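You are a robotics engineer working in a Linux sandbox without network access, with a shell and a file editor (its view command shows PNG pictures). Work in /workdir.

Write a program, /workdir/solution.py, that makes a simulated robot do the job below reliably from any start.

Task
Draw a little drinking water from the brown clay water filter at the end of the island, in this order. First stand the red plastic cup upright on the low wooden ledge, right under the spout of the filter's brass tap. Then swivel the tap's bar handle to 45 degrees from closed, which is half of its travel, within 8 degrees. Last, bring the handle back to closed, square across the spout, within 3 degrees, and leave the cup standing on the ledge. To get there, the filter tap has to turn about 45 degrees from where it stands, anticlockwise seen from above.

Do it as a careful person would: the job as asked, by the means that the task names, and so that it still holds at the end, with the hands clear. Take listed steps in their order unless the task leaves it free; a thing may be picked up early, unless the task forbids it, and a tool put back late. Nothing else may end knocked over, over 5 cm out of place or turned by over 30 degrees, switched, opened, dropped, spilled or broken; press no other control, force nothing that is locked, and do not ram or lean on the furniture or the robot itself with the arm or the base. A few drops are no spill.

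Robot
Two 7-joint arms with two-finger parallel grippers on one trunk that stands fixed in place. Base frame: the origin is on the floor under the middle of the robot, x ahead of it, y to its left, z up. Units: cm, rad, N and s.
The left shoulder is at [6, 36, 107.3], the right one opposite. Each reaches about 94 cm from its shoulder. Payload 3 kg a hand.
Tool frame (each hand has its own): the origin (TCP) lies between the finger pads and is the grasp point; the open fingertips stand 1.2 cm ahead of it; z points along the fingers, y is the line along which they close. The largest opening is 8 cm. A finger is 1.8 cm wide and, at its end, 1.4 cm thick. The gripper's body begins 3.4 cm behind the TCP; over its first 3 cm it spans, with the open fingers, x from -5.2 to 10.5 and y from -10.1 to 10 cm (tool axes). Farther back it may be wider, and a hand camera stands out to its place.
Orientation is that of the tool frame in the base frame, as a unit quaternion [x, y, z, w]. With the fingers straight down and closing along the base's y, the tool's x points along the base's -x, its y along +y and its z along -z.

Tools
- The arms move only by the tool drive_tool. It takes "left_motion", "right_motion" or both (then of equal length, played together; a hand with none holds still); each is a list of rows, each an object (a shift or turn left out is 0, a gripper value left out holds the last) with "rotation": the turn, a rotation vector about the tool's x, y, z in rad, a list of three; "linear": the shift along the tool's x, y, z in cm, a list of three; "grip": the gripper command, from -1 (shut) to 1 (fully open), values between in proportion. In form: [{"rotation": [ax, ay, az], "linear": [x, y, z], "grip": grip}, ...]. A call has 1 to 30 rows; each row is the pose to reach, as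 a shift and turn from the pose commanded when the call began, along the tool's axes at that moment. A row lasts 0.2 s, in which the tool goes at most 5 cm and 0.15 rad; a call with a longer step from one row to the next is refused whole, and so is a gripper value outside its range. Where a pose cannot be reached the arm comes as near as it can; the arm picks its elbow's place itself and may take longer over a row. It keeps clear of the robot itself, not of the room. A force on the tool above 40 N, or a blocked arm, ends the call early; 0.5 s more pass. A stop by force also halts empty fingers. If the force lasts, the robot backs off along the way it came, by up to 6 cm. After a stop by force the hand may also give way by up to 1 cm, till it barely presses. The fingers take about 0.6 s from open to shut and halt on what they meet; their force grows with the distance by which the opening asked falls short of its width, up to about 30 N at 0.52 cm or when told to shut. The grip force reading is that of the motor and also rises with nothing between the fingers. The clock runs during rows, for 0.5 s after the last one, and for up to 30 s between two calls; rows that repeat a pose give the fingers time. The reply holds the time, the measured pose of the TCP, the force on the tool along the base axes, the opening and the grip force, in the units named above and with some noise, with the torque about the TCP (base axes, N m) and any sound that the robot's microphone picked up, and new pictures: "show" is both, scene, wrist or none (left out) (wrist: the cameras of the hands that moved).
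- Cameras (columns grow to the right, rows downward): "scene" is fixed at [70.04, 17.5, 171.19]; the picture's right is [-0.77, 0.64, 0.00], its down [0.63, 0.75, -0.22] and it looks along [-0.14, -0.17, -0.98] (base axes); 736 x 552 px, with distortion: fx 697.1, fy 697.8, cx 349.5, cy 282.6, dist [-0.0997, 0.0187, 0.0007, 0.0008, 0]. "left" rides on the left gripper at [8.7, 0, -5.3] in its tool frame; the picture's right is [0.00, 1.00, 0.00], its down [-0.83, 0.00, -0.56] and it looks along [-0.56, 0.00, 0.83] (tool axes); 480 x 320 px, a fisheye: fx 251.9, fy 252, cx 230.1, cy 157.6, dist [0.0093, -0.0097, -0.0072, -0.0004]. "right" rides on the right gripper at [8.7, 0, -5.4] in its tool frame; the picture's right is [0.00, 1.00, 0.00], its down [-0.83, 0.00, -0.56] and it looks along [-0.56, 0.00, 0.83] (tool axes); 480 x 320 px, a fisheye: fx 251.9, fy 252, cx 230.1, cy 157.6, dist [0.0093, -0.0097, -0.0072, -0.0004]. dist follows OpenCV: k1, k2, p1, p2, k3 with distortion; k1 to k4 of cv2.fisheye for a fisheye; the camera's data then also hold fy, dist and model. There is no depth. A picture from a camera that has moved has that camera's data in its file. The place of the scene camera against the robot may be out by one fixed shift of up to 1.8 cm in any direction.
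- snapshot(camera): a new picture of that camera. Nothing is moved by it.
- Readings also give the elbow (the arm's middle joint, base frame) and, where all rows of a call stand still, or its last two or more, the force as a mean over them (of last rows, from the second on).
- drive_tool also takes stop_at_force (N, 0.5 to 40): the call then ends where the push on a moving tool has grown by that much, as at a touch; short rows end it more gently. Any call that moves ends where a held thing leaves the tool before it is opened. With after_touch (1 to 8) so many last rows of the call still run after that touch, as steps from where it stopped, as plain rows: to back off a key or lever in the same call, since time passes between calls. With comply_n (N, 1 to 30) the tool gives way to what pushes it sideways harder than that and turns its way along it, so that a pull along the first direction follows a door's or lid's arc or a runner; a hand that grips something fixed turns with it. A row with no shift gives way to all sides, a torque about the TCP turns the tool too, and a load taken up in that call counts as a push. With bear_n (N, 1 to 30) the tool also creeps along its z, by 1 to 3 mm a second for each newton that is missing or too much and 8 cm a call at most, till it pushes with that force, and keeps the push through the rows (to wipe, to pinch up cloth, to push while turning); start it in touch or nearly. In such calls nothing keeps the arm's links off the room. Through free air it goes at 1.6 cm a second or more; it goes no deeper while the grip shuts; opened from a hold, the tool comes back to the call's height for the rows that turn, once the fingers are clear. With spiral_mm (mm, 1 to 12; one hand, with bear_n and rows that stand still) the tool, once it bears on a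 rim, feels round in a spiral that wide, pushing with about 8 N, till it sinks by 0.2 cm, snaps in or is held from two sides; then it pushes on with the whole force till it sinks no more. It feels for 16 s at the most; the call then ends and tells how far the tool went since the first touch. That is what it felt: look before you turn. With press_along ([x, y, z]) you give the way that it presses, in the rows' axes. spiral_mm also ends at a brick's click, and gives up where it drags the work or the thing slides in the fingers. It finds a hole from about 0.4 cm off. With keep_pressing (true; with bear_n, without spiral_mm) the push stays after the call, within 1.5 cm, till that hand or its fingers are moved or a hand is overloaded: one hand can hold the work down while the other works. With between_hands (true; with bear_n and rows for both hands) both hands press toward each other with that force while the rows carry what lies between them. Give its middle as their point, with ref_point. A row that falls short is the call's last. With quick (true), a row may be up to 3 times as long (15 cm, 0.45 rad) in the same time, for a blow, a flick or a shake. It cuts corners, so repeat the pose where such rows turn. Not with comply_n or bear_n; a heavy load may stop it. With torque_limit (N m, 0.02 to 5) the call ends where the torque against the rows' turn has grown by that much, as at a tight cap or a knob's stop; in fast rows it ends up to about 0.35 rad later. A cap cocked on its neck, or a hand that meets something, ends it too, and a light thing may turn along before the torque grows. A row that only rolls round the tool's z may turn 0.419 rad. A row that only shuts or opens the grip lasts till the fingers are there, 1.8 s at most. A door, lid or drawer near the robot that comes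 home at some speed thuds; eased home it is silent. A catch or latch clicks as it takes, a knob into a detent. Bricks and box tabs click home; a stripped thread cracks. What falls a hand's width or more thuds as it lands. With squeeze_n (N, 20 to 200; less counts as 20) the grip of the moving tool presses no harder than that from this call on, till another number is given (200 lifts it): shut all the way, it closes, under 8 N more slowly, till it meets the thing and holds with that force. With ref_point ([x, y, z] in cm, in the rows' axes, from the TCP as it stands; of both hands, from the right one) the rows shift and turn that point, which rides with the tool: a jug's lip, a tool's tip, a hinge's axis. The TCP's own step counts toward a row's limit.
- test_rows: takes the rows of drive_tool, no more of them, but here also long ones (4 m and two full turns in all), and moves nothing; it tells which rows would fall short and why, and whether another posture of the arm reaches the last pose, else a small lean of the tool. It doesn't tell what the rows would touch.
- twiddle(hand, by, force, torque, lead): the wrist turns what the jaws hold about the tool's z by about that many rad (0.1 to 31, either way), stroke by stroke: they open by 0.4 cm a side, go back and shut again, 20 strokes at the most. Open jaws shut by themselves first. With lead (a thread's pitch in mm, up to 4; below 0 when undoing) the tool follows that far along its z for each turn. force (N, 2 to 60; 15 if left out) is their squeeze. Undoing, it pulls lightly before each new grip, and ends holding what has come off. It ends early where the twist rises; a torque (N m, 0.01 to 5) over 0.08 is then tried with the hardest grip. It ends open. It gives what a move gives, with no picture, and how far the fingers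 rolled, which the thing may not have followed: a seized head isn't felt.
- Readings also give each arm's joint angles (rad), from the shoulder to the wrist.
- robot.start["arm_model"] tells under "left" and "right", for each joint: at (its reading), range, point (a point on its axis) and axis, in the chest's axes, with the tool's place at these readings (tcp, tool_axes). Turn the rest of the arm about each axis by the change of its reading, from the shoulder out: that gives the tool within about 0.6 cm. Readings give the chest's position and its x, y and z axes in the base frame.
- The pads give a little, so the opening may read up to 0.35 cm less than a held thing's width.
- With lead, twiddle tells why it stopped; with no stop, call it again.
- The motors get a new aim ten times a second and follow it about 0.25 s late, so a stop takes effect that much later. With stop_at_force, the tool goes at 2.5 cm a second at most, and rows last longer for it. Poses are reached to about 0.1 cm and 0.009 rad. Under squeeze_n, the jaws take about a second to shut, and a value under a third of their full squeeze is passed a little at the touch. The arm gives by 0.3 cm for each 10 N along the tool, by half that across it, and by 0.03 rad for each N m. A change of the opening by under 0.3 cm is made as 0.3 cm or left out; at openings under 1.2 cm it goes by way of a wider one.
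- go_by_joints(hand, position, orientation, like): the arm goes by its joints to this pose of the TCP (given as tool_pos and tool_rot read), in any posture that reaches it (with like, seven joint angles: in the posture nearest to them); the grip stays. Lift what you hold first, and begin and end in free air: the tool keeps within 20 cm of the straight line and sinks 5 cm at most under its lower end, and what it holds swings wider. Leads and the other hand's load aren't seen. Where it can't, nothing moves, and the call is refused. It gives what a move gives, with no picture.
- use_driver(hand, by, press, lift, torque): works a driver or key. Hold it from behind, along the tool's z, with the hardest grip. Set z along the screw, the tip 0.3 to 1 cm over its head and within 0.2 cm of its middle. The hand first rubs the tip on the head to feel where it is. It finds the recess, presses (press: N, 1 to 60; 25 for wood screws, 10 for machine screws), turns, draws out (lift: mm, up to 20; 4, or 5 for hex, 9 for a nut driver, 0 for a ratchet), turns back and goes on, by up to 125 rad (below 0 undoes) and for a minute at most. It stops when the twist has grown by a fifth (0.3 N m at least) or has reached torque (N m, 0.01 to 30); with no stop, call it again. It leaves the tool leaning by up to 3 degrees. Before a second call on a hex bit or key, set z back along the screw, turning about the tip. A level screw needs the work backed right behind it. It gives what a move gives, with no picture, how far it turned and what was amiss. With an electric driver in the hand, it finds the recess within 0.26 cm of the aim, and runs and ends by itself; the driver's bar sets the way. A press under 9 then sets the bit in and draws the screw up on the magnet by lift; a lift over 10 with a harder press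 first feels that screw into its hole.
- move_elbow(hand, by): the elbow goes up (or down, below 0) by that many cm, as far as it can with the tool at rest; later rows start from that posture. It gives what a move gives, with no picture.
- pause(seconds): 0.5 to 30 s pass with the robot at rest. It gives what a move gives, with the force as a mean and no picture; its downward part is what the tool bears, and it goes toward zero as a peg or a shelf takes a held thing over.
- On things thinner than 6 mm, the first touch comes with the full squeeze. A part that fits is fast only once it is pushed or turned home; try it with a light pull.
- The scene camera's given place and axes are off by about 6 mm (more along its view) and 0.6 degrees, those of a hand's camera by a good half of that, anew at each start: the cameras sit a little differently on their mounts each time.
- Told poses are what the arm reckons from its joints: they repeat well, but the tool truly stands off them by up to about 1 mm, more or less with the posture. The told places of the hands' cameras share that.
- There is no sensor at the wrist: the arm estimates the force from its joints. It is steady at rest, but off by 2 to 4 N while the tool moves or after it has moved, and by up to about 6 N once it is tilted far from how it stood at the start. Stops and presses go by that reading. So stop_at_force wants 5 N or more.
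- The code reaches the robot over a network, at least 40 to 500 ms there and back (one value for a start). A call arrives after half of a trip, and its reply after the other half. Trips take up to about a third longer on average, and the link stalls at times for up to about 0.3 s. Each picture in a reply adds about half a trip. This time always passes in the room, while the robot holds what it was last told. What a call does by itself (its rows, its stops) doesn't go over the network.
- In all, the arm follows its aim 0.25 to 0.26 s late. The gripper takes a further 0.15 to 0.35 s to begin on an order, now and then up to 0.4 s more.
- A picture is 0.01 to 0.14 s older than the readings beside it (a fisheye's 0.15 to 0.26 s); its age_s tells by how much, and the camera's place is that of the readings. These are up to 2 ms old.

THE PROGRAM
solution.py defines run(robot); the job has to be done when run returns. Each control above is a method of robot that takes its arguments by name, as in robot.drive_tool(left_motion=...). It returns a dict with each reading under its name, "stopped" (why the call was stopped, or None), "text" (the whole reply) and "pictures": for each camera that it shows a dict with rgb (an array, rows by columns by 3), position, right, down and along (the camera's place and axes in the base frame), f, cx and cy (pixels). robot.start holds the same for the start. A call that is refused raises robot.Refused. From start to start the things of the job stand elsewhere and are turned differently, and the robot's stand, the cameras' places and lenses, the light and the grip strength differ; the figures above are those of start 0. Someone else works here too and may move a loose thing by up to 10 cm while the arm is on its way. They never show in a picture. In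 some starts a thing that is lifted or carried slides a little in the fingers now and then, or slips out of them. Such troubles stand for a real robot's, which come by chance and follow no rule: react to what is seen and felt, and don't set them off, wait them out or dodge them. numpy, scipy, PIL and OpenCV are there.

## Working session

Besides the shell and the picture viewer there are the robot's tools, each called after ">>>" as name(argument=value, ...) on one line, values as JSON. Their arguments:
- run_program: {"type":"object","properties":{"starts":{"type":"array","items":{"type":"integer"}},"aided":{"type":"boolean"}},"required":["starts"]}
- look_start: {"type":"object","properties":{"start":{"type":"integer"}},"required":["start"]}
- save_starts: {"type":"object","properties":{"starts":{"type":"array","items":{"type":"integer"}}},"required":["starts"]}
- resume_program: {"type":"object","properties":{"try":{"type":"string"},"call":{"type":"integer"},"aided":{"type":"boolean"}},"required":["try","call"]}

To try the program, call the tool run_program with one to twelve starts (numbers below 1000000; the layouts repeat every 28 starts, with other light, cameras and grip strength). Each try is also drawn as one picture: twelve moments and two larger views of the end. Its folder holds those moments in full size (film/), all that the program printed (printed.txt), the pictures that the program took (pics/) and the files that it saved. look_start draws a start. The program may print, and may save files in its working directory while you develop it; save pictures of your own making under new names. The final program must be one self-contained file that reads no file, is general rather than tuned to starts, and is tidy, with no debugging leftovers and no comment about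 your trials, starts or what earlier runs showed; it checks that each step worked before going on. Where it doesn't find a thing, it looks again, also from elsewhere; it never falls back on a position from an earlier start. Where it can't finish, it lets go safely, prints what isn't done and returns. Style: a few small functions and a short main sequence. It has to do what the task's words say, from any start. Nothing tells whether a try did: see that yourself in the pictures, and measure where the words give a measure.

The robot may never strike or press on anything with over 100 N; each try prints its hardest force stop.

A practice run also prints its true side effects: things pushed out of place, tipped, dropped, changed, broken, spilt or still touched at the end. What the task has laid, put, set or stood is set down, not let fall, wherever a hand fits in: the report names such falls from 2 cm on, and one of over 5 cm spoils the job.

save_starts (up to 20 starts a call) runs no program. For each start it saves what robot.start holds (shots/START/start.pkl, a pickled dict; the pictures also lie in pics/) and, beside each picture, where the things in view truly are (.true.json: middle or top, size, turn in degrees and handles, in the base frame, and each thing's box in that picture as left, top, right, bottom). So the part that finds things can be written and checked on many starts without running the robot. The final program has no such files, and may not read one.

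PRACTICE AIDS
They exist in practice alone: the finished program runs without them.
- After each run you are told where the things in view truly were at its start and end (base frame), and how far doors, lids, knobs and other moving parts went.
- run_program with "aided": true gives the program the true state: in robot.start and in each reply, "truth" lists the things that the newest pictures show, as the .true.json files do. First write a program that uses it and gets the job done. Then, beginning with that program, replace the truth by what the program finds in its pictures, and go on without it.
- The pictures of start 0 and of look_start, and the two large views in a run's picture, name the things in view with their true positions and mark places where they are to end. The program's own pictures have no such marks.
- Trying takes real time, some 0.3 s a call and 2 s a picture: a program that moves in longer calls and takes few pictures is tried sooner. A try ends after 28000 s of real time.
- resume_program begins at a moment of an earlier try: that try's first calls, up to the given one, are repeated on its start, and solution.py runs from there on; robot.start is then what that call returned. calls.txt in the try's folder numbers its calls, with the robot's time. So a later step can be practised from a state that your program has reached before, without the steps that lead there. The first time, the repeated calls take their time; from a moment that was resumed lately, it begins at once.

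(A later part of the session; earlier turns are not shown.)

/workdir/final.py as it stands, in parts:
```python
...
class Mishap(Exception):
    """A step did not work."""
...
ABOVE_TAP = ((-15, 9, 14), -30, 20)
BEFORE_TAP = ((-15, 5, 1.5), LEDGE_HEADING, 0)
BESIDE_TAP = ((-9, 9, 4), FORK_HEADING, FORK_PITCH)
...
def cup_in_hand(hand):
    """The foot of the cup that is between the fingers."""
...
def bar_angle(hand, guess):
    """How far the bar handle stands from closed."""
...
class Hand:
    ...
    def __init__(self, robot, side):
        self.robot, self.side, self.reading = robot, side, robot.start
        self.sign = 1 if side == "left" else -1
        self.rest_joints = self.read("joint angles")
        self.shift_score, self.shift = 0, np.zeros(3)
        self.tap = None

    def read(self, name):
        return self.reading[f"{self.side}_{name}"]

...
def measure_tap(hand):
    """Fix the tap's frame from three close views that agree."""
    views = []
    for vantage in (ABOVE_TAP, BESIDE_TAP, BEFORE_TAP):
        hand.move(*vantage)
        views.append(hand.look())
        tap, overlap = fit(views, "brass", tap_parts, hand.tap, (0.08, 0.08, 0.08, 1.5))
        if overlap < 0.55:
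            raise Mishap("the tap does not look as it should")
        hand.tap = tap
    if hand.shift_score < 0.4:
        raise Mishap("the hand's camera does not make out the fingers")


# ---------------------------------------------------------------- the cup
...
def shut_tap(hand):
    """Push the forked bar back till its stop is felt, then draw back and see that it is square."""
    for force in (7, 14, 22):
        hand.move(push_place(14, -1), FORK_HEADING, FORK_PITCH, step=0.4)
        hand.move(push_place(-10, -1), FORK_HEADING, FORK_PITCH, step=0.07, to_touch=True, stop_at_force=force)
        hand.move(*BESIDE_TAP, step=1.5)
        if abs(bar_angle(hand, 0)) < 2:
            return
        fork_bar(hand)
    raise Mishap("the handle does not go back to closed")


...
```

View /workdir/m216.png

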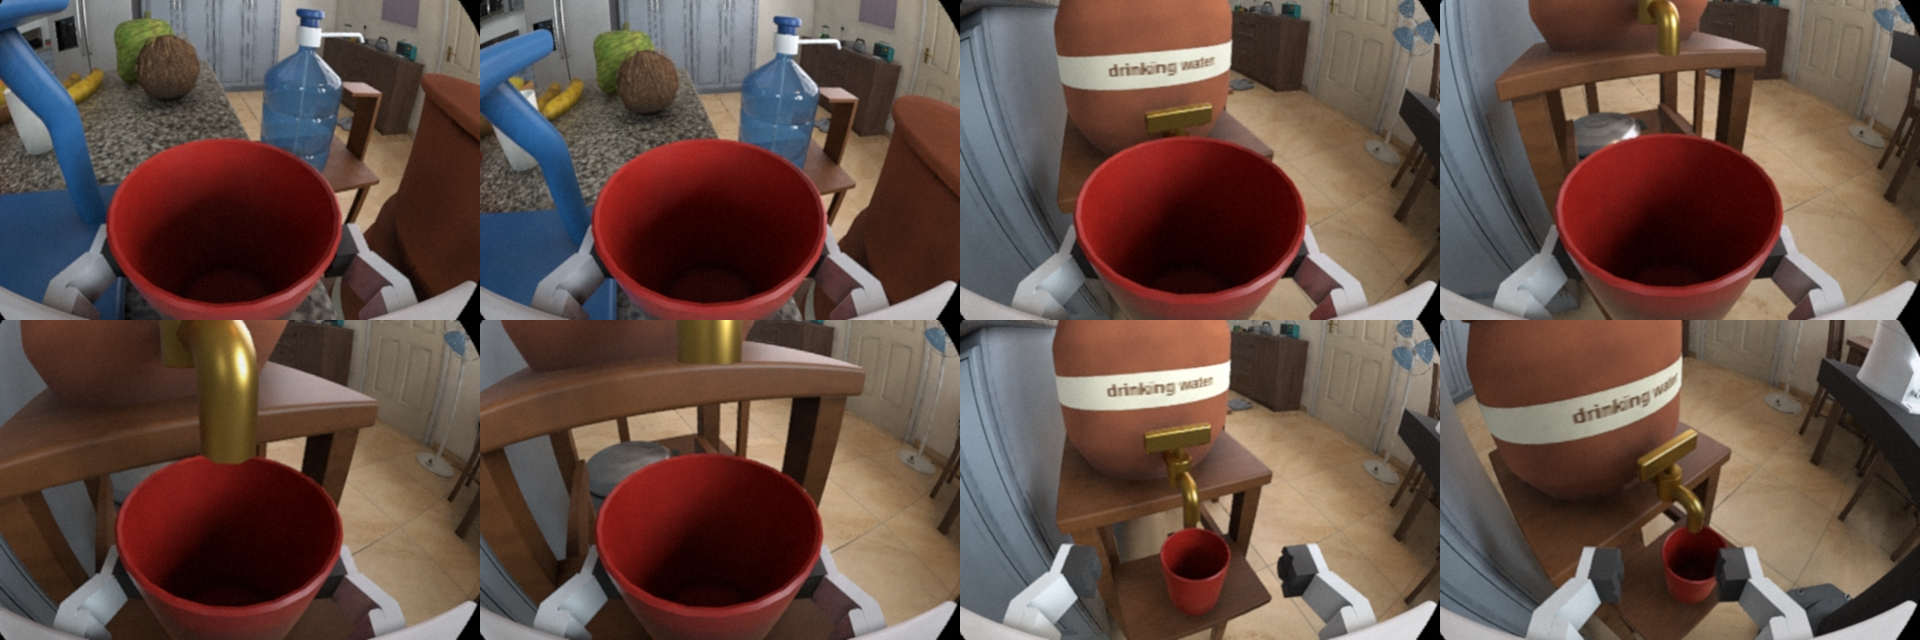

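>>> run_program(starts=[224,225,226,227,228,229,230,231,232,233,234,235])

```text
start 224: the program ran to its end; ended at 95 s after 64 calls; force stops 0; side effects: none; picture: runs/017_start224/film.png
truly, at the start (base frame, cm): plastic cup middle [78.5, 12.1, 96.3], turned -45.0 degrees; filter's cup ledge top [53.4, 1.8, 52.6], turned -45.0 degrees; filter tap middle [55.9, -0.7, 73.7], turned to 0.0 degrees (shut 0.0, open 90.0); filter lid middle [66.5, -11.3, 105.5], turned -45.0 degrees; filter's top pot middle [66.5, -11.3, 95.5], turned -45.0 degrees; ice shaver pusher middle [99.1, 19.2, 113.1], turned to -0.0 degrees (shut 0.0, open 115.0); ice shaver disc middle [98.6, 18.8, 109.5], turned to 0.0 degrees (shut 0.0, open 360.0); ice shaver middle [99.7, 17.0, 104.0], turned -135.0 degrees
truly, at the end (base frame, cm): plastic cup middle [53.5, 1.8, 57.4], turned -59.0 degrees; filter's cup ledge top [53.4, 1.8, 52.6], turned -45.0 degrees; filter tap middle [55.9, -0.7, 73.7], turned to 0.0 degrees (shut 0.0, open 90.0); filter's top pot middle [66.5, -11.3, 95.5], turned -45.0 degrees; filter lid middle [66.5, -11.3, 105.5], turned -45.0 degrees
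truly, parts that move: filter tap turns from 0 (shut) to 90 (open) degrees: 0 at the start, 0 to 44.3 on the way, 0 at the end; ice shaver pusher turns from 0 (shut) to 115 (open) degrees: -0 at the start, -0 to -0 on the way, -0 at the end; ice shaver disc turns from 0 (shut) to 360 (open) degrees: 0 at the start, 0 to 0 on the way, 0 at the end; ice shaver wheel turns from 0 (shut) to 360 (open) degrees: 0 at the start, 0 to 0 on the way, 0 at the end
Done: the cup stands under the spout, and the tap was half open and is shut again.

start 225: the program ran to its end; ended at 102 s after 64 calls; force stops 0; side effects: none; picture: runs/017_start225/film.png
truly, at the start (base frame, cm): plastic cup middle [49.0, -52.0, 96.3], turned -90.0 degrees; filter's cup ledge top [24.0, -41.5, 52.6], turned -90.0 degrees; filter tap middle [24.0, -45.0, 73.7], turned to 0.0 degrees (shut 0.0, open 90.0); ice shaver pusher middle [68.6, -61.5, 113.1], turned to -0.0 degrees (shut 0.0, open 115.0); ice shaver disc middle [68.0, -61.5, 109.5], turned to 0.0 degrees (shut 0.0, open 360.0); filter lid middle [24.0, -60.0, 105.5], turned -90.0 degrees; ice shaver middle [67.5, -63.5, 104.0], turned 180.0 degrees; filter's top pot middle [24.0, -60.0, 95.5], turned -90.0 degrees; ice shaver wheel middle [82.1, -68.0, 112.2], turned to 0.0 degrees (shut 0.0, open 360.0)
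truly, at the end (base frame, cm): plastic cup middle [24.0, -41.5, 57.4], turned -100.0 degrees; filter's cup ledge top [24.0, -41.5, 52.6], turned -90.0 degrees; filter tap middle [24.0, -45.0, 73.7], turned to 0.0 degrees (shut 0.0, open 90.0); filter's top pot middle [24.0, -60.0, 95.5], turned -90.0 degrees; filter lid middle [24.0, -60.0, 105.5], turned -90.0 degrees
truly, parts that move: filter tap turns from 0 (shut) to 90 (open) degrees: 0 at the start, 0 to 44.7 on the way, 0 at the end; ice shaver pusher turns from 0 (shut) to 115 (open) degrees: -0 at the start, -0 to -0 on the way, -0 at the end; ice shaver disc turns from 0 (shut) to 360 (open) degrees: 0 at the start, 0 to 0 on the way, 0 at the end; ice shaver wheel turns from 0 (shut) to 360 (open) degrees: 0 at the start, 0 to 0 on the way, 0 at the end
Done: the cup stands under the spout, and the tap was half open and is shut again.

start 226: the program ran to its end; ended at 122 s after 64 calls; force stops 0; side effects: none; picture: runs/017_start226/film.png
truly, at the start (base frame, cm): plastic cup middle [75.0, 1.4, 96.3], turned -45.0 degrees; filter's cup ledge top [49.9, -8.8, 52.6], turned -45.0 degrees; filter tap middle [52.3, -11.3, 73.7], turned to 0.0 degrees (shut 0.0, open 90.0); filter lid middle [62.9, -21.9, 105.5], turned -45.0 degrees; filter's top pot middle [62.9, -21.9, 95.5], turned -45.0 degrees; ice shaver pusher middle [95.5, 8.6, 113.1], turned to -0.0 degrees (shut 0.0, open 115.0); ice shaver disc middle [95.1, 8.1, 109.5], turned to 0.0 degrees (shut 0.0, open 360.0); ice shaver middle [96.2, 6.4, 104.0], turned -135.0 degrees
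truly, at the end (base frame, cm): plastic cup middle [49.9, -8.9, 57.4], turned -60.0 degrees; filter's cup ledge top [49.9, -8.8, 52.6], turned -45.0 degrees; filter tap middle [52.3, -11.3, 73.7], turned to 0.0 degrees (shut 0.0, open 90.0); filter's top pot middle [62.9, -21.9, 95.5], turned -45.0 degrees; filter lid middle [62.9, -21.9, 105.5], turned -45.0 degrees
truly, parts that move: filter tap turns from 0 (shut) to 90 (open) degrees: 0 at the start, 0 to 45 on the way, 0 at the end; ice shaver pusher turns from 0 (shut) to 115 (open) degrees: -0 at the start, -0 to -0 on the way, -0 at the end; ice shaver disc turns from 0 (shut) to 360 (open) degrees: 0 at the start, 0 to 0 on the way, 0 at the end; ice shaver wheel turns from 0 (shut) to 360 (open) degrees: 0 at the start, 0 to 0 on the way, 0 at the end
Done: the cup stands under the spout, and the tap was half open and is shut again.

start 227: the program ran to its end; ended at 99 s after 64 calls; force stops 0; side effects: none; picture: runs/017_start227/film.png
truly, at the start (base frame, cm): plastic cup middle [58.7, 14.8, 96.3], turned 45.0 degrees; filter's cup ledge top [68.9, -10.3, 52.6], turned 45.0 degrees; filter tap middle [71.4, -7.8, 73.7], turned to 0.0 degrees (shut 0.0, open 90.0); ice shaver disc middle [52.0, 35.0, 109.5], turned to 0.0 degrees (shut 0.0, open 360.0); ice shaver pusher middle [51.5, 35.4, 113.1], turned to -0.0 degrees (shut 0.0, open 115.0); ice shaver middle [53.7, 36.1, 104.0], turned -45.0 degrees; filter lid middle [82.0, 2.8, 105.5], turned 45.0 degrees; ice shaver wheel middle [46.6, 49.6, 112.2], turned to 0.0 degrees (shut 0.0, open 360.0); filter's top pot middle [82.0, 2.8, 95.5], turned 45.0 degrees; plastic cup middle [67.5, 54.8, 96.3], turned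 45.0 degrees; dry coconut middle [89.1, 49.5, 97.0], turned 45.0 degrees
truly, at the end (base frame, cm): plastic cup middle [69.0, -10.2, 57.4], turned 34.0 degrees; filter tap middle [71.4, -7.8, 73.7], turned to 0.0 degrees (shut 0.0, open 90.0); ice shaver pusher middle [51.5, 35.4, 113.1], turned to -0.0 degrees (shut 0.0, open 115.0); ice shaver wheel middle [46.6, 49.6, 112.2], turned to 0.0 degrees (shut 0.0, open 360.0); ice shaver disc middle [52.0, 35.0, 109.5], turned to 0.0 degrees (shut 0.0, open 360.0); filter's top pot middle [82.0, 2.8, 95.5], turned 45.0 degrees; ice shaver middle [53.7, 36.1, 104.0], turned -45.0 degrees; scale pan middle [50.9, 67.9, 112.7], turned 45.0 degrees; filter lid middle [82.0, 2.8, 105.5], turned 45.0 degrees
truly, parts that move: filter tap turns from 0 (shut) to 90 (open) degrees: 0 at the start, 0 to 44.5 on the way, 0 at the end; ice shaver disc turns from 0 (shut) to 360 (open) degrees: 0 at the start, 0 to 0 on the way, 0 at the end; ice shaver pusher turns from 0 (shut) to 115 (open) degrees: -0 at the start, -0 to -0 on the way, -0 at the end; ice shaver wheel turns from 0 (shut) to 360 (open) degrees: 0 at the start, 0 to 0 on the way, 0 at the end; market scale plate slides from -3 (shut) to 22 (open) mm: -0 at the start, -0 to -0 on the way, -0 at the end
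Done: the cup stands under the spout, and the tap was half open and is shut again.

start 228: the program ran to its end; ended at 96 s after 64 calls; force stops 0; side effects: none; picture: runs/017_start228/film.png
truly, at the start (base frame, cm): plastic cup middle [71.4, 5.0, 96.3], turned -45.0 degrees; filter's cup ledge top [46.3, -5.3, 52.6], turned -45.0 degrees; filter tap middle [48.8, -7.8, 73.7], turned to 0.0 degrees (shut 0.0, open 90.0); filter lid middle [59.4, -18.4, 105.5], turned -45.0 degrees; filter's top pot middle [59.4, -18.4, 95.5], turned -45.0 degrees; ice shaver pusher middle [92.0, 12.1, 113.1], turned to -0.0 degrees (shut 0.0, open 115.0); ice shaver disc middle [91.6, 11.7, 109.5], turned to 0.0 degrees (shut 0.0, open 360.0); ice shaver middle [92.6, 9.9, 104.0], turned -135.0 degrees
truly, at the end (base frame, cm): plastic cup middle [46.2, -5.3, 57.4], turned -56.0 degrees; filter's cup ledge top [46.3, -5.3, 52.6], turned -45.0 degrees; filter tap middle [48.8, -7.8, 73.7], turned to 0.0 degrees (shut 0.0, open 90.0); filter's top pot middle [59.4, -18.4, 95.5], turned -45.0 degrees; filter lid middle [59.4, -18.4, 105.5], turned -45.0 degrees
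truly, parts that move: filter tap turns from 0 (shut) to 90 (open) degrees: 0 at the start, 0 to 45.6 on the way, 0 at the end; ice shaver pusher turns from 0 (shut) to 115 (open) degrees: -0 at the start, -0 to -0 on the way, -0 at the end; ice shaver disc turns from 0 (shut) to 360 (open) degrees: 0 at the start, 0 to 0 on the way, 0 at the end; ice shaver wheel turns from 0 (shut) to 360 (open) degrees: 0 at the start, 0 to 0 on the way, 0 at the end
Done: the cup stands under the spout, and the tap was half open and is shut again.

start 229: the program ran to its end; ended at 128 s after 68 calls; force stops 0; side effects: none; picture: runs/017_start229/film.png
truly, at the start (base frame, cm): plastic cup middle [71.4, 12.0, 96.3], turned -45.0 degrees; filter's cup ledge top [46.3, 1.8, 52.6], turned -45.0 degrees; filter tap middle [48.8, -0.7, 73.7], turned to 0.0 degrees (shut 0.0, open 90.0); filter lid middle [59.4, -11.3, 105.5], turned -45.0 degrees; filter's top pot middle [59.4, -11.3, 95.5], turned -45.0 degrees; ice shaver pusher middle [92.0, 19.2, 113.1], turned to -0.0 degrees (shut 0.0, open 115.0); ice shaver disc middle [91.6, 18.7, 109.5], turned to 0.0 degrees (shut 0.0, open 360.0)
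truly, at the end (base frame, cm): plastic cup middle [46.5, 1.7, 57.4], turned -53.0 degrees; filter's cup ledge top [46.3, 1.8, 52.6], turned -45.0 degrees; filter tap middle [48.8, -0.7, 73.7], turned to 0.0 degrees (shut 0.0, open 90.0); filter's top pot middle [59.4, -11.3, 95.5], turned -45.0 degrees; filter lid middle [59.4, -11.3, 105.5], turned -45.0 degrees
truly, parts that move: filter tap turns from 0 (shut) to 90 (open) degrees: 0 at the start, 0 to 44.1 on the way, 0 at the end; ice shaver pusher turns from 0 (shut) to 115 (open) degrees: -0 at the start, -0 to -0 on the way, -0 at the end; ice shaver disc turns from 0 (shut) to 360 (open) degrees: 0 at the start, 0 to 0 on the way, 0 at the end; ice shaver wheel turns from 0 (shut) to 360 (open) degrees: 0 at the start, 0 to 0 on the way, 0 at the end
Done: the cup stands under the spout, and the tap was half open and is shut again.

start 230: the program ran to its end; ended at 108 s after 64 calls; force stops 0; side effects: none; picture: runs/017_start230/film.png
truly, at the start (base frame, cm): plastic cup middle [49.0, -52.0, 96.3], turned -90.0 degrees; filter's cup ledge top [24.0, -41.5, 52.6], turned -90.0 degrees; filter tap middle [24.0, -45.0, 73.7], turned to 0.0 degrees (shut 0.0, open 90.0); filter lid middle [24.0, -60.0, 105.5], turned -90.0 degrees; filter's top pot middle [24.0, -60.0, 95.5], turned -90.0 degrees; ice shaver disc middle [68.0, -61.5, 109.5], turned to 0.0 degrees (shut 0.0, open 360.0); ice shaver pusher middle [68.6, -61.5, 113.1], turned to -0.0 degrees (shut 0.0, open 115.0); ice shaver middle [67.5, -63.5, 104.0], turned 180.0 degrees
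truly, at the end (base frame, cm): plastic cup middle [24.0, -41.3, 57.4], turned -100.0 degrees; filter's cup ledge top [24.0, -41.5, 52.6], turned -90.0 degrees; filter tap middle [24.0, -45.0, 73.7], turned to 0.0 degrees (shut 0.0, open 90.0); filter's top pot middle [24.0, -60.0, 95.5], turned -90.0 degrees; filter lid middle [24.0, -60.0, 105.5], turned -90.0 degrees
truly, parts that move: filter tap turns from 0 (shut) to 90 (open) degrees: 0 at the start, 0 to 44 on the way, 0 at the end; ice shaver disc turns from 0 (shut) to 360 (open) degrees: 0 at the start, 0 to 0 on the way, 0 at the end; ice shaver pusher turns from 0 (shut) to 115 (open) degrees: -0 at the start, -0 to -0 on the way, -0 at the end; ice shaver wheel turns from 0 (shut) to 360 (open) degrees: 0 at the start, 0 to 0 on the way, 0 at the end
Done: the cup stands under the spout, and the tap was half open and is shut again.

start 231: the program ran to its end; ended at 99 s after 64 calls; force stops 0; side effects: none; picture: runs/017_start231/film.png
truly, at the start (base frame, cm): plastic cup middle [78.5, 4.9, 96.3], turned -45.0 degrees; filter's cup ledge top [53.4, -5.3, 52.6], turned -45.0 degrees; filter tap middle [55.9, -7.8, 73.7], turned to 0.0 degrees (shut 0.0, open 90.0); filter lid middle [66.5, -18.4, 105.5], turned -45.0 degrees; filter's top pot middle [66.5, -18.4, 95.5], turned -45.0 degrees
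truly, at the end (base frame, cm): plastic cup middle [53.4, -5.4, 57.4], turned -55.0 degrees; filter's cup ledge top [53.4, -5.3, 52.6], turned -45.0 degrees; filter tap middle [55.9, -7.8, 73.7], turned to 0.0 degrees (shut 0.0, open 90.0); filter's top pot middle [66.5, -18.4, 95.5], turned -45.0 degrees; filter lid middle [66.5, -18.4, 105.5], turned -45.0 degrees
truly, parts that move: filter tap turns from 0 (shut) to 90 (open) degrees: 0 at the start, 0 to 44.6 on the way, 0 at the end; ice shaver pusher turns from 0 (shut) to 115 (open) degrees: -0 at the start, -0 to -0 on the way, -0 at the end; ice shaver disc turns from 0 (shut) to 360 (open) degrees: 0 at the start, 0 to 0 on the way, 0 at the end; ice shaver wheel turns from 0 (shut) to 360 (open) degrees: 0 at the start, 0 to 0 on the way, 0 at the end
Done: the cup stands under the spout, and the tap was half open and is shut again.

start 232: the program ran to its end; ended at 120 s after 64 calls; force stops 0; side effects: none; picture: runs/017_start232/film.png
truly, at the start (base frame, cm): plastic cup middle [71.4, 5.0, 96.3], turned -45.0 degrees; filter's cup ledge top [46.3, -5.3, 52.6], turned -45.0 degrees; filter tap middle [48.8, -7.8, 73.7], turned to 0.0 degrees (shut 0.0, open 90.0); filter lid middle [59.4, -18.4, 105.5], turned -45.0 degrees; filter's top pot middle [59.4, -18.4, 95.5], turned -45.0 degrees; ice shaver pusher middle [92.0, 12.1, 113.1], turned to -0.0 degrees (shut 0.0, open 115.0); ice shaver disc middle [91.6, 11.7, 109.5], turned to 0.0 degrees (shut 0.0, open 360.0); ice shaver middle [92.6, 9.9, 104.0], turned -135.0 degrees; ice shaver wheel middle [106.2, 17.1, 112.2], turned to 0.0 degrees (shut 0.0, open 360.0)
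truly, at the end (base frame, cm): plastic cup middle [46.4, -5.4, 57.4], turned -56.0 degrees; filter's cup ledge top [46.3, -5.3, 52.6], turned -45.0 degrees; filter tap middle [48.8, -7.8, 73.7], turned to 0.0 degrees (shut 0.0, open 90.0); filter's top pot middle [59.4, -18.4, 95.5], turned -45.0 degrees; filter lid middle [59.4, -18.4, 105.5], turned -45.0 degrees
truly, parts that move: filter tap turns from 0 (shut) to 90 (open) degrees: 0 at the start, 0 to 43.9 on the way, 0 at the end; ice shaver pusher turns from 0 (shut) to 115 (open) degrees: -0 at the start, -0 to -0 on the way, -0 at the end; ice shaver disc turns from 0 (shut) to 360 (open) degrees: 0 at the start, 0 to 0 on the way, 0 at the end; ice shaver wheel turns from 0 (shut) to 360 (open) degrees: 0 at the start, 0 to 0 on the way, 0 at the end
Done: the cup stands under the spout, and the tap was half open and is shut again.

start 233: the program ran to its end; ended at 94 s after 64 calls; force stops 0; side effects: none; picture: runs/017_start233/film.png
truly, at the start (base frame, cm): plastic cup middle [49.0, -52.0, 96.3], turned -90.0 degrees; filter's cup ledge top [24.0, -41.5, 52.6], turned -90.0 degrees; filter tap middle [24.0, -45.0, 73.7], turned to 0.0 degrees (shut 0.0, open 90.0); filter lid middle [24.0, -60.0, 105.5], turned -90.0 degrees; ice shaver pusher middle [68.6, -61.5, 113.1], turned to -0.0 degrees (shut 0.0, open 115.0); ice shaver disc middle [68.0, -61.5, 109.5], turned to 0.0 degrees (shut 0.0, open 360.0); filter's top pot middle [24.0, -60.0, 95.5], turned -90.0 degrees; ice shaver middle [67.5, -63.5, 104.0], turned 180.0 degrees
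truly, at the end (base frame, cm): plastic cup middle [24.1, -41.4, 57.4], turned -100.0 degrees; filter's cup ledge top [24.0, -41.5, 52.6], turned -90.0 degrees; filter tap middle [24.0, -45.0, 73.7], turned to 0.0 degrees (shut 0.0, open 90.0); filter's top pot middle [24.0, -60.0, 95.5], turned -90.0 degrees; filter lid middle [24.0, -60.0, 105.5], turned -90.0 degrees
truly, parts that move: filter tap turns from 0 (shut) to 90 (open) degrees: 0 at the start, 0 to 44.4 on the way, 0 at the end; ice shaver pusher turns from 0 (shut) to 115 (open) degrees: -0 at the start, -0 to -0 on the way, -0 at the end; ice shaver disc turns from 0 (shut) to 360 (open) degrees: 0 at the start, 0 to 0 on the way, 0 at the end; ice shaver wheel turns from 0 (shut) to 360 (open) degrees: 0 at the start, 0 to 0 on the way, 0 at the end
Done: the cup stands under the spout, and the tap was half open and is shut again.

start 234: the program ran to its end; ended at 94 s after 64 calls; force stops 0; side effects: none; picture: runs/017_start234/film.png
truly, at the start (base frame, cm): plastic cup middle [49.0, -52.0, 96.3], turned -90.0 degrees; filter's cup ledge top [24.0, -41.5, 52.6], turned -90.0 degrees; filter tap middle [24.0, -45.0, 73.7], turned to 0.0 degrees (shut 0.0, open 90.0); filter lid middle [24.0, -60.0, 105.5], turned -90.0 degrees; filter's top pot middle [24.0, -60.0, 95.5], turned -90.0 degrees; ice shaver disc middle [68.0, -61.5, 109.5], turned to 0.0 degrees (shut 0.0, open 360.0); ice shaver pusher middle [68.6, -61.5, 113.1], turned to -0.0 degrees (shut 0.0, open 115.0); ice shaver middle [67.5, -63.5, 104.0], turned 180.0 degrees
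truly, at the end (base frame, cm): plastic cup middle [24.3, -41.5, 57.4], turned -109.0 degrees; filter's cup ledge top [24.0, -41.5, 52.6], turned -90.0 degrees; filter tap middle [24.0, -45.0, 73.7], turned to 0.0 degrees (shut 0.0, open 90.0); filter's top pot middle [24.0, -60.0, 95.5], turned -90.0 degrees; filter lid middle [24.0, -60.0, 105.5], turned -90.0 degrees
truly, parts that move: filter tap turns from 0 (shut) to 90 (open) degrees: 0 at the start, 0 to 46 on the way, 0 at the end; ice shaver disc turns from 0 (shut) to 360 (open) degrees: 0 at the start, 0 to 0 on the way, 0 at the end; ice shaver pusher turns from 0 (shut) to 115 (open) degrees: -0 at the start, -0 to -0 on the way, -0 at the end; ice shaver wheel turns from 0 (shut) to 360 (open) degrees: 0 at the start, 0 to 0 on the way, 0 at the end
Done: the cup stands under the spout, and the tap was half open and is shut again.

start 235: the program ran to its end; ended at 102 s after 64 calls; force stops 0; side effects: none; picture: runs/017_start235/film.png
truly, at the start (base frame, cm): plastic cup middle [75.0, 1.4, 96.3], turned -45.0 degrees; filter's cup ledge top [49.9, -8.8, 52.6], turned -45.0 degrees; filter tap middle [52.3, -11.3, 73.7], turned to 0.0 degrees (shut 0.0, open 90.0); filter lid middle [62.9, -21.9, 105.5], turned -45.0 degrees; filter's top pot middle [62.9, -21.9, 95.5], turned -45.0 degrees; ice shaver pusher middle [95.5, 8.6, 113.1], turned to -0.0 degrees (shut 0.0, open 115.0); ice shaver disc middle [95.1, 8.1, 109.5], turned to 0.0 degrees (shut 0.0, open 360.0)
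truly, at the end (base frame, cm): plastic cup middle [49.9, -8.9, 57.4], turned -55.0 degrees; filter's cup ledge top [49.9, -8.8, 52.6], turned -45.0 degrees; filter tap middle [52.3, -11.3, 73.7], turned to 0.0 degrees (shut 0.0, open 90.0); filter's top pot middle [62.9, -21.9, 95.5], turned -45.0 degrees; filter lid middle [62.9, -21.9, 105.5], turned -45.0 degrees
truly, parts that move: filter tap turns from 0 (shut) to 90 (open) degrees: 0 at the start, 0 to 45.5 on the way, 0 at the end; ice shaver pusher turns from 0 (shut) to 115 (open) degrees: -0 at the start, -0 to -0 on the way, -0 at the end; ice shaver disc turns from 0 (shut) to 360 (open) degrees: 0 at the start, 0 to 0 on the way, 0 at the end; ice shaver wheel turns from 0 (shut) to 360 (open) degrees: 0 at the start, 0 to 0 on the way, 0 at the end
Done: the cup stands under the spout, and the tap was half open and is shut again.
```

```bash
cd /workdir && python3 stats.py 017; grep -l MISHAP runs/017*/dev.txt
```

```text
017_start224 cs [0.67 0.72] min {'tap': 0.82, 'cup': 0.95, 'hand': 0.92, 'bar': 0.79} dis 0.53 
     h 6.6 6.6 6.7 6.6 6.6 6.6 ang 0.3 20.2 39.8 43.7 -0.1 cups [ 7.3 24.9] [-3.5  0.1] gap 7.06 
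017_start225 cs [0.74 0.88] min {'tap': 0.86, 'cup': 0.95, 'hand': 0.94, 'bar': 0.83} dis 0.21 
     h 6.4 6.5 6.4 6.5 6.6 6.6 ang -1.7 25.1 38.5 44.1 -1.3 cups [ 6.7 25. ] [-3.6  0.1] gap 7.18 
017_start226 cs [0.7  0.78] min {'tap': 0.86, 'cup': 0.95, 'hand': 0.92, 'bar': 0.79} dis 0.55 
     h 6.5 6.6 6.5 6.5 6.6 6.5 ang 0.6 22.2 37.2 44.1 0.2 cups [ 7.1 24.9] [-3.5  0. ] gap 7.03 
017_start227 cs [0.62 0.83] min {'tap': 0.84, 'cup': 0.95, 'hand': 0.96, 'bar': 0.79} dis 0.55 
     h 6.6 6.5 6.5 6.5 6.5 6.5 ang 0.2 21.1 38.0 43.5 0.5 cups [ 7.1 24.9] [-3.3 -0.1] gap 7.14 
017_start228 cs [0.68 0.78] min {'tap': 0.85, 'cup': 0.95, 'hand': 0.94, 'bar': 0.79} dis 0.55 
     h 6.4 6.5 6.5 6.4 6.5 6.5 ang 0.4 27.8 37.2 44.6 0.6 cups [ 7.2 24.9] [-3.8  0. ] gap 7.13 
017_start229 cs [0.77 0.78] min {'tap': 0.75, 'cup': 0.95, 'hand': 0.92, 'bar': 0.79} dis 0.78 
     h 6.5 6.3 6.5 6.5 6.6 6.5 ang 0.1 23.4 39.1 43.1 -0.0 cups [ 7.3 24.8] [15.8 25.5] [-3.4  0.1] gap 7.2 
017_start230 cs [0.78 0.85] min {'tap': 0.81, 'cup': 0.9, 'hand': 0.93, 'bar': 0.81} dis 0.43 
     h 6.5 6.6 6.5 6.6 6.7 6.7 ang -1.7 24.6 38.4 42.6 -1.9 cups [ 7.  24.8] [-3.7  0.1] gap 7.15 
017_start231 cs [0.77 0.78] min {'tap': 0.81, 'cup': 0.95, 'hand': 0.94, 'bar': 0.78} dis 0.51 
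     h 6.3 6.4 6.4 6.5 6.4 6.4 ang -0.1 24.3 38.6 43.5 -0.2 cups [ 7.3 24.9] [-3.6 -0.1] gap 7.14 
017_start232 cs [0.74 0.81] min {'tap': 0.84, 'cup': 0.96, 'hand': 0.91, 'bar': 0.81} dis 0.51 
     h 6.6 6.6 6.6 6.6 6.6 6.6 ang -0.1 21.4 39.6 42.5 -0.0 cups [ 7.4 24.8] [-3.4 -0.1] gap 7.17 
017_start233 cs [0.86 0.82] min {'tap': 0.82, 'cup': 0.94, 'hand': 0.94, 'bar': 0.84} dis 0.25 
     h 6.5 6.5 6.4 6.6 6.7 6.6 ang -0.7 23.6 37.3 44.0 -0.4 cups [ 6.7 25. ] [-3.6  0.3] gap 7.18 
017_start234 cs [0.56 0.82] min {'tap': 0.86, 'cup': 0.95, 'hand': 0.91, 'bar': 0.82} dis 0.25 
     h 6.5 7.8 7.7 7.8 7.9 7.8 ang -1.4 21.0 37.3 44.8 -1.7 cups [ 7.2 25. ] [-3.7  0.3] gap 7.06 
017_start235 cs [0.71 0.8 ] min {'tap': 0.8, 'cup': 0.94, 'hand': 0.96, 'bar': 0.78} dis 0.58 
     h 6.4 6.5 6.5 6.5 6.6 6.5 ang 0.5 23.3 38.2 44.9 0.5 cups [ 7.2 24.9] [-3.5  0. ] gap 7.18 
```

```bash
cd /workdir && cat > slides.py <<'E'
import re,glob,sys,numpy as np
np.set_printoptions(precision=1,suppress=True,linewidth=200)
for r in sys.argv[1:]:
  for f in sorted(glob.glob(f'runs/{r}_*/dev.txt')):
    pl=None;out=[];gaps=[]
    for l in open(f):
        m=re.search(r' t [\d.]+ \[([^]]*)\].*gap ([\d.]+)',l)
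        if m: pl=np.array(m[1].split(),float);g=float(m[2])
        m=re.search(r'fit cup_in_hand.*array\(\[([^]]*)\]',l)
        if m: out.append(np.array(m[1].split(','),float)-pl);gaps.append(g)
    o=np.array(out); d=o-o[0]
    if np.abs(d).max()>0.35: print(f.split('/')[1],' '.join(str(x) for x in d[1:]),gaps[1:])
E
python3 slides.py 012 013 016 017; sed 's/ q \[[^]]*\]//' runs/017_start234/dev.txt | grep -v standing_cup | sed -n '18,42p' | cut -c1-170
```

```text
013_start201 [ 0.5 -0.3 -0. ] [ 0.6 -0.3 -0. ] [ 0.5 -0.3  0. ] [ 0.5 -0.3 -0. ] [6.94, 6.94, 6.94, 6.94]
013_start207 [ 0.4 -0.3 -0.3] [ 0.4 -0.4 -0.3] [ 0.4 -0.4 -0.3] [ 0.4 -0.3 -0.2] [7.0, 7.0, 7.0, 7.0]
013_start210 [ 0.3 -0.1 -0. ] [ 0.4 -0.1 -0.2] [ 0.3 -0.1 -0.1] [ 0.3 -0.1 -0.1] [7.02, 7.02, 7.02, 7.02]
013_start211 [ 0.1 -0.2 -0.1] [ 0.4 -0.3 -0.2] [ 0.3 -0.3 -0.1] [ 0.3 -0.3 -0.2] [7.07, 6.96, 6.96, 6.96]
016_start212 [-0.5 -0.3  0.2] [ 0.  -0.3 -0.1] [ 0.  -0.3 -0.1] [ 0.  -0.2 -0. ] [-0.1 -0.3  0. ] [7.16, 7.16, 7.16, 7.16, 7.16]
016_start213 [ 0.  -0.3  0. ] [ 0.1 -0.4 -0. ] [ 0.1 -0.4  0. ] [-0.  -0.4 -0.1] [ 0.  -0.4 -0.1] [7.18, 7.15, 7.15, 7.15, 7.15]
016_start215 [ 0.  -0.3  0. ] [-0.  -0.4  0. ] [-0.  -0.4  0. ] [-0.1 -0.4 -0. ] [-0.  -0.4 -0. ] [7.16, 7.16, 7.16, 7.16, 7.16]
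016_start216 [-0.  -0.2 -0. ] [ 0.2 -0.3 -0. ] [ 0.5 -0.4 -0.1] [ 0.5 -0.4 -0. ] [ 0.5 -0.4  0. ] [7.14, 7.1, 6.96, 6.96, 6.96]
016_start221 [ 0.1  0.2 -0. ] [ 0.5 -0.  -0. ] [ 0.4 -0.1  0. ] [ 0.3 -0.  -0. ] [ 0.2 -0.1 -0. ] [7.16, 7.02, 7.02, 7.02, 7.02]
017_start224 [ 0.  -0.1 -0. ] [ 0.2 -0.4 -0. ] [ 0.2 -0.3  0. ] [ 0.1 -0.3  0. ] [ 0.1 -0.3  0. ] [7.18, 7.06, 7.06, 7.06, 7.06]
017_start229 [-0.4 -0.4  0.2] [-0.1 -0.3  0. ] [-0.  -0.4 -0. ] [-0.1 -0.4 -0.1] [-0.1 -0.2 -0. ] [7.2, 7.2, 7.2, 7.2, 7.2]
017_start234 [ 0.2  0.  -1.3] [ 0.5 -0.2 -1.2] [ 0.5 -0.2 -1.3] [ 0.5 -0.2 -1.3] [ 0.5 -0.1 -1.3] [7.17, 7.06, 7.06, 7.06, 7.06]
move<way_in<reach_cup t 27.3 [-13.04  28.    27.03] F [-0.7, -2.8, -3.0] gap 7.99 0.2 
move<reach_cup<stand_cup t 28.3 [-7.93 28.2  24.27] F [0.6, -1.9, -1.2] gap 7.99 0.1 
move<reach_cup<stand_cup t 30.1 [-2.97 27.15 24.32] F [-0.9, -2.4, -2.3] gap 7.99 0.0 
move<reach_cup<stand_cup t 31.8 [-0.68 26.69 24.32] F [-0.6, -1.5, -2.0] gap 7.99 0.1 
move<reach_cup<stand_cup t 33.4 [ 1.75 26.12 24.3 ] F [-1.3, -3.1, -3.2] gap 7.99 0.0 
move<reach_cup<stand_cup t 36.1 [ 6.74 24.97 24.27] F [0.5, -2.0, -3.8] gap 7.99 0.0 
    fit cup_in_hand<reach_cup<stand_cup (array([ 7.22, 24.92, 17.76]), np.float64(0.9637579282511214))
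grip<lift_cup<stand_cup t 38.7 [ 6.71 24.97 24.25] F [0.4, -2.0, -3.8] gap 7.15 17.8 
nudge<lift_cup<stand_cup t 39.9 [ 6.73 24.96 26.86] F [0.2, -3.0, -4.6] gap 7.17 18.2 
    fit cup_in_hand<lift_cup<stand_cup (array([ 7.44, 24.96, 19.08]), np.float64(0.9587036977542462))
nudge<withdraw<lift_cup t 43.5 [-12.94  29.14  26.9 ] F [-2.0, -3.9, -3.4] gap 7.15 17.7 
move<way_in<set_cup t 47.1 [-15.18   5.03   1.49] F [-0.5, -3.1, -2.1] gap 7.06 19.1 
    fit cup_in_hand<set_cup<persist (array([-14.19,   4.81,  -6.25]), np.float64(0.9309839793699635))
move<set_cup<persist t 49.9 [-15.57   4.77 -10.86] F [0.5, -3.2, -3.6] gap 7.06 18.8 
    fit cup_in_hand<set_cup<persist (array([-14.55,   4.53, -18.66]), np.float64(0.9140840540563705))
move<set_cup<persist t 53.8 [ -4.55   0.21 -10.72] F [-1.1, -1.9, -4.2] gap 7.06 18.6 
    fit cup_in_hand<lower_cup<set_cup (array([ -3.6 ,   0.01, -18.58]), np.float64(0.9209103249460459))
nudge<lower_cup<set_cup t 58.4 [ -4.52   0.25 -13.37] F [-0.3, -3.7, -3.0] gap 7.06 18.5 ["stopped in row 16 (right hand): the force on the tool changed by as much as was
    fit cup_in_hand<lower_cup<set_cup (array([ -3.57,   0.06, -21.17]), np.float64(0.936719086499573))
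grip<lower_cup<set_cup t 60.6 [ -4.48   0.22 -13.38] F [-0.9, -3.5, -3.7] gap 7.99 0.0 
nudge<withdraw<lower_cup t 62.2 [-12.99   3.63 -13.4 ] F [-2.6, -5.0, -3.0] gap 7.99 0.1 
move<find_cup<check_cup t 63.9 [-15.05   5.02   1.57] F [-0.1, -2.2, -4.9] gap 7.99 0.1 
move<fork_bar<draw_water t 66.1 [-8.99  9.07  3.96] F [-1.5, -4.0, -2.6] gap 7.99 0.0 
grip<fork_bar<draw_water t 68.9 [-8.95  9.01  3.93] F [-0.8, -3.4, -3.2] gap 4.0 0.1 
    fit bar_angle<fork_bar<draw_water (array([-1.45, -0.02, -0.05]), np.float64(0.8763036475630039))
```

```bash
cd /workdir && cp final.py final_v2.py && python3 - <<'E'
s=open('final.py').read()
def rep(a,b):
    global s
    assert s.count(a)==1,a
    s=s.replace(a,b)
rep('''        self.tap = None

''','''        self.tap, self.closed_angle = None, 0

''')
rep('''    """Fix the tap's frame from three close views that agree."""''','''    """Fix the tap's frame from three close views that agree, and note how the closed handle looks."""''')
rep("(ABOVE_TAP, BESIDE_TAP, BEFORE_TAP)","(ABOVE_TAP, BEFORE_TAP, BESIDE_TAP)")
rep('''        raise Mishap("the hand's camera does not make out the fingers")
''','''        raise Mishap("the hand's camera does not make out the fingers")
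    hand.closed_angle = bar_angle(hand, 0)
''')
rep("if abs(bar_angle(hand, 0)) < 2:","if abs(bar_angle(hand, 0) - hand.closed_angle) < 1.5:")
open('final.py','w').write(s)
E
cat final.py devtail.py > solution.py; cat stats.py
```

```text
import glob,re,sys,numpy as np
np.set_printoptions(precision=2,suppress=True,linewidth=200)
num=lambda s:[float(x) for x in re.findall(r'-?\d+\.?\d*(?:e-?\d+)?',s.replace('float64',''))]
for d in sorted(sum([glob.glob('runs/%s_*'%a) for a in sys.argv[1:]],[])):
    L=open(d+'/dev.txt').read().split('\n');o=dict(cs=[],tap=[],cup=[],dis=[],hand=[],bar=[]);off=[];ang=[];cups=[];pl=None;gaps=[];F=0;mis=[];stops=[]
    for l in L:
        w=l.split()
        if not w: continue
        if w[0]=='MISHAP': mis.append(l[:90])
        elif w[0]=='camera_shift':o['cs'].append(num(l.split(w[1])[1])[0])
        elif w[0]=='fit':
            v=num(l.split(w[1])[1]);k=w[1].split('<')[0]
            if k=='measure_tap':o['tap'].append(v[-1])
            if k=='standing_cup':
                o['cup' if np.hypot(*v[:2])<45 and v[-1]>.6 else 'dis'].append(v[-1])
                if np.hypot(*v[:2])<45 and v[-1]>.6 and (not cups or np.hypot(*(np.array(v[:2])-cups[-1]))>1):cups.append(np.round(v[:2],1))
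            if k=='cup_in_hand':o['hand'].append(v[-1]);off.append(round(pl[2]-v[2],1))
            if k=='bar_angle':o['bar'].append(v[-1]);ang.append(round(v[0],1))
        elif ' t ' in l:
            v=num(l.split(' t ')[1]);pl=v[1:4]
            if 'shut_tap' in w[0] and w[0].startswith('nudge'):stops.append('S' if 'stopped' in l else '-')
            if 'set_cup' in w[0] and w[0].startswith('nudge<set'):stops.append('T' if 'stopped' in l else 'n')
            if 5<v[14]<7.8:gaps.append(v[14])
    print(d[5:],'cs',np.array(o['cs']),'min',{k:round(min(v),2) for k,v in o.items() if v and k not in('cs','dis')},'dis',round(max(o['dis']+[0]),2),'\n     h',*off,'ang',*ang,'cups',*cups,'gap',min(gaps or [0]),''.join(stops),*mis)
```

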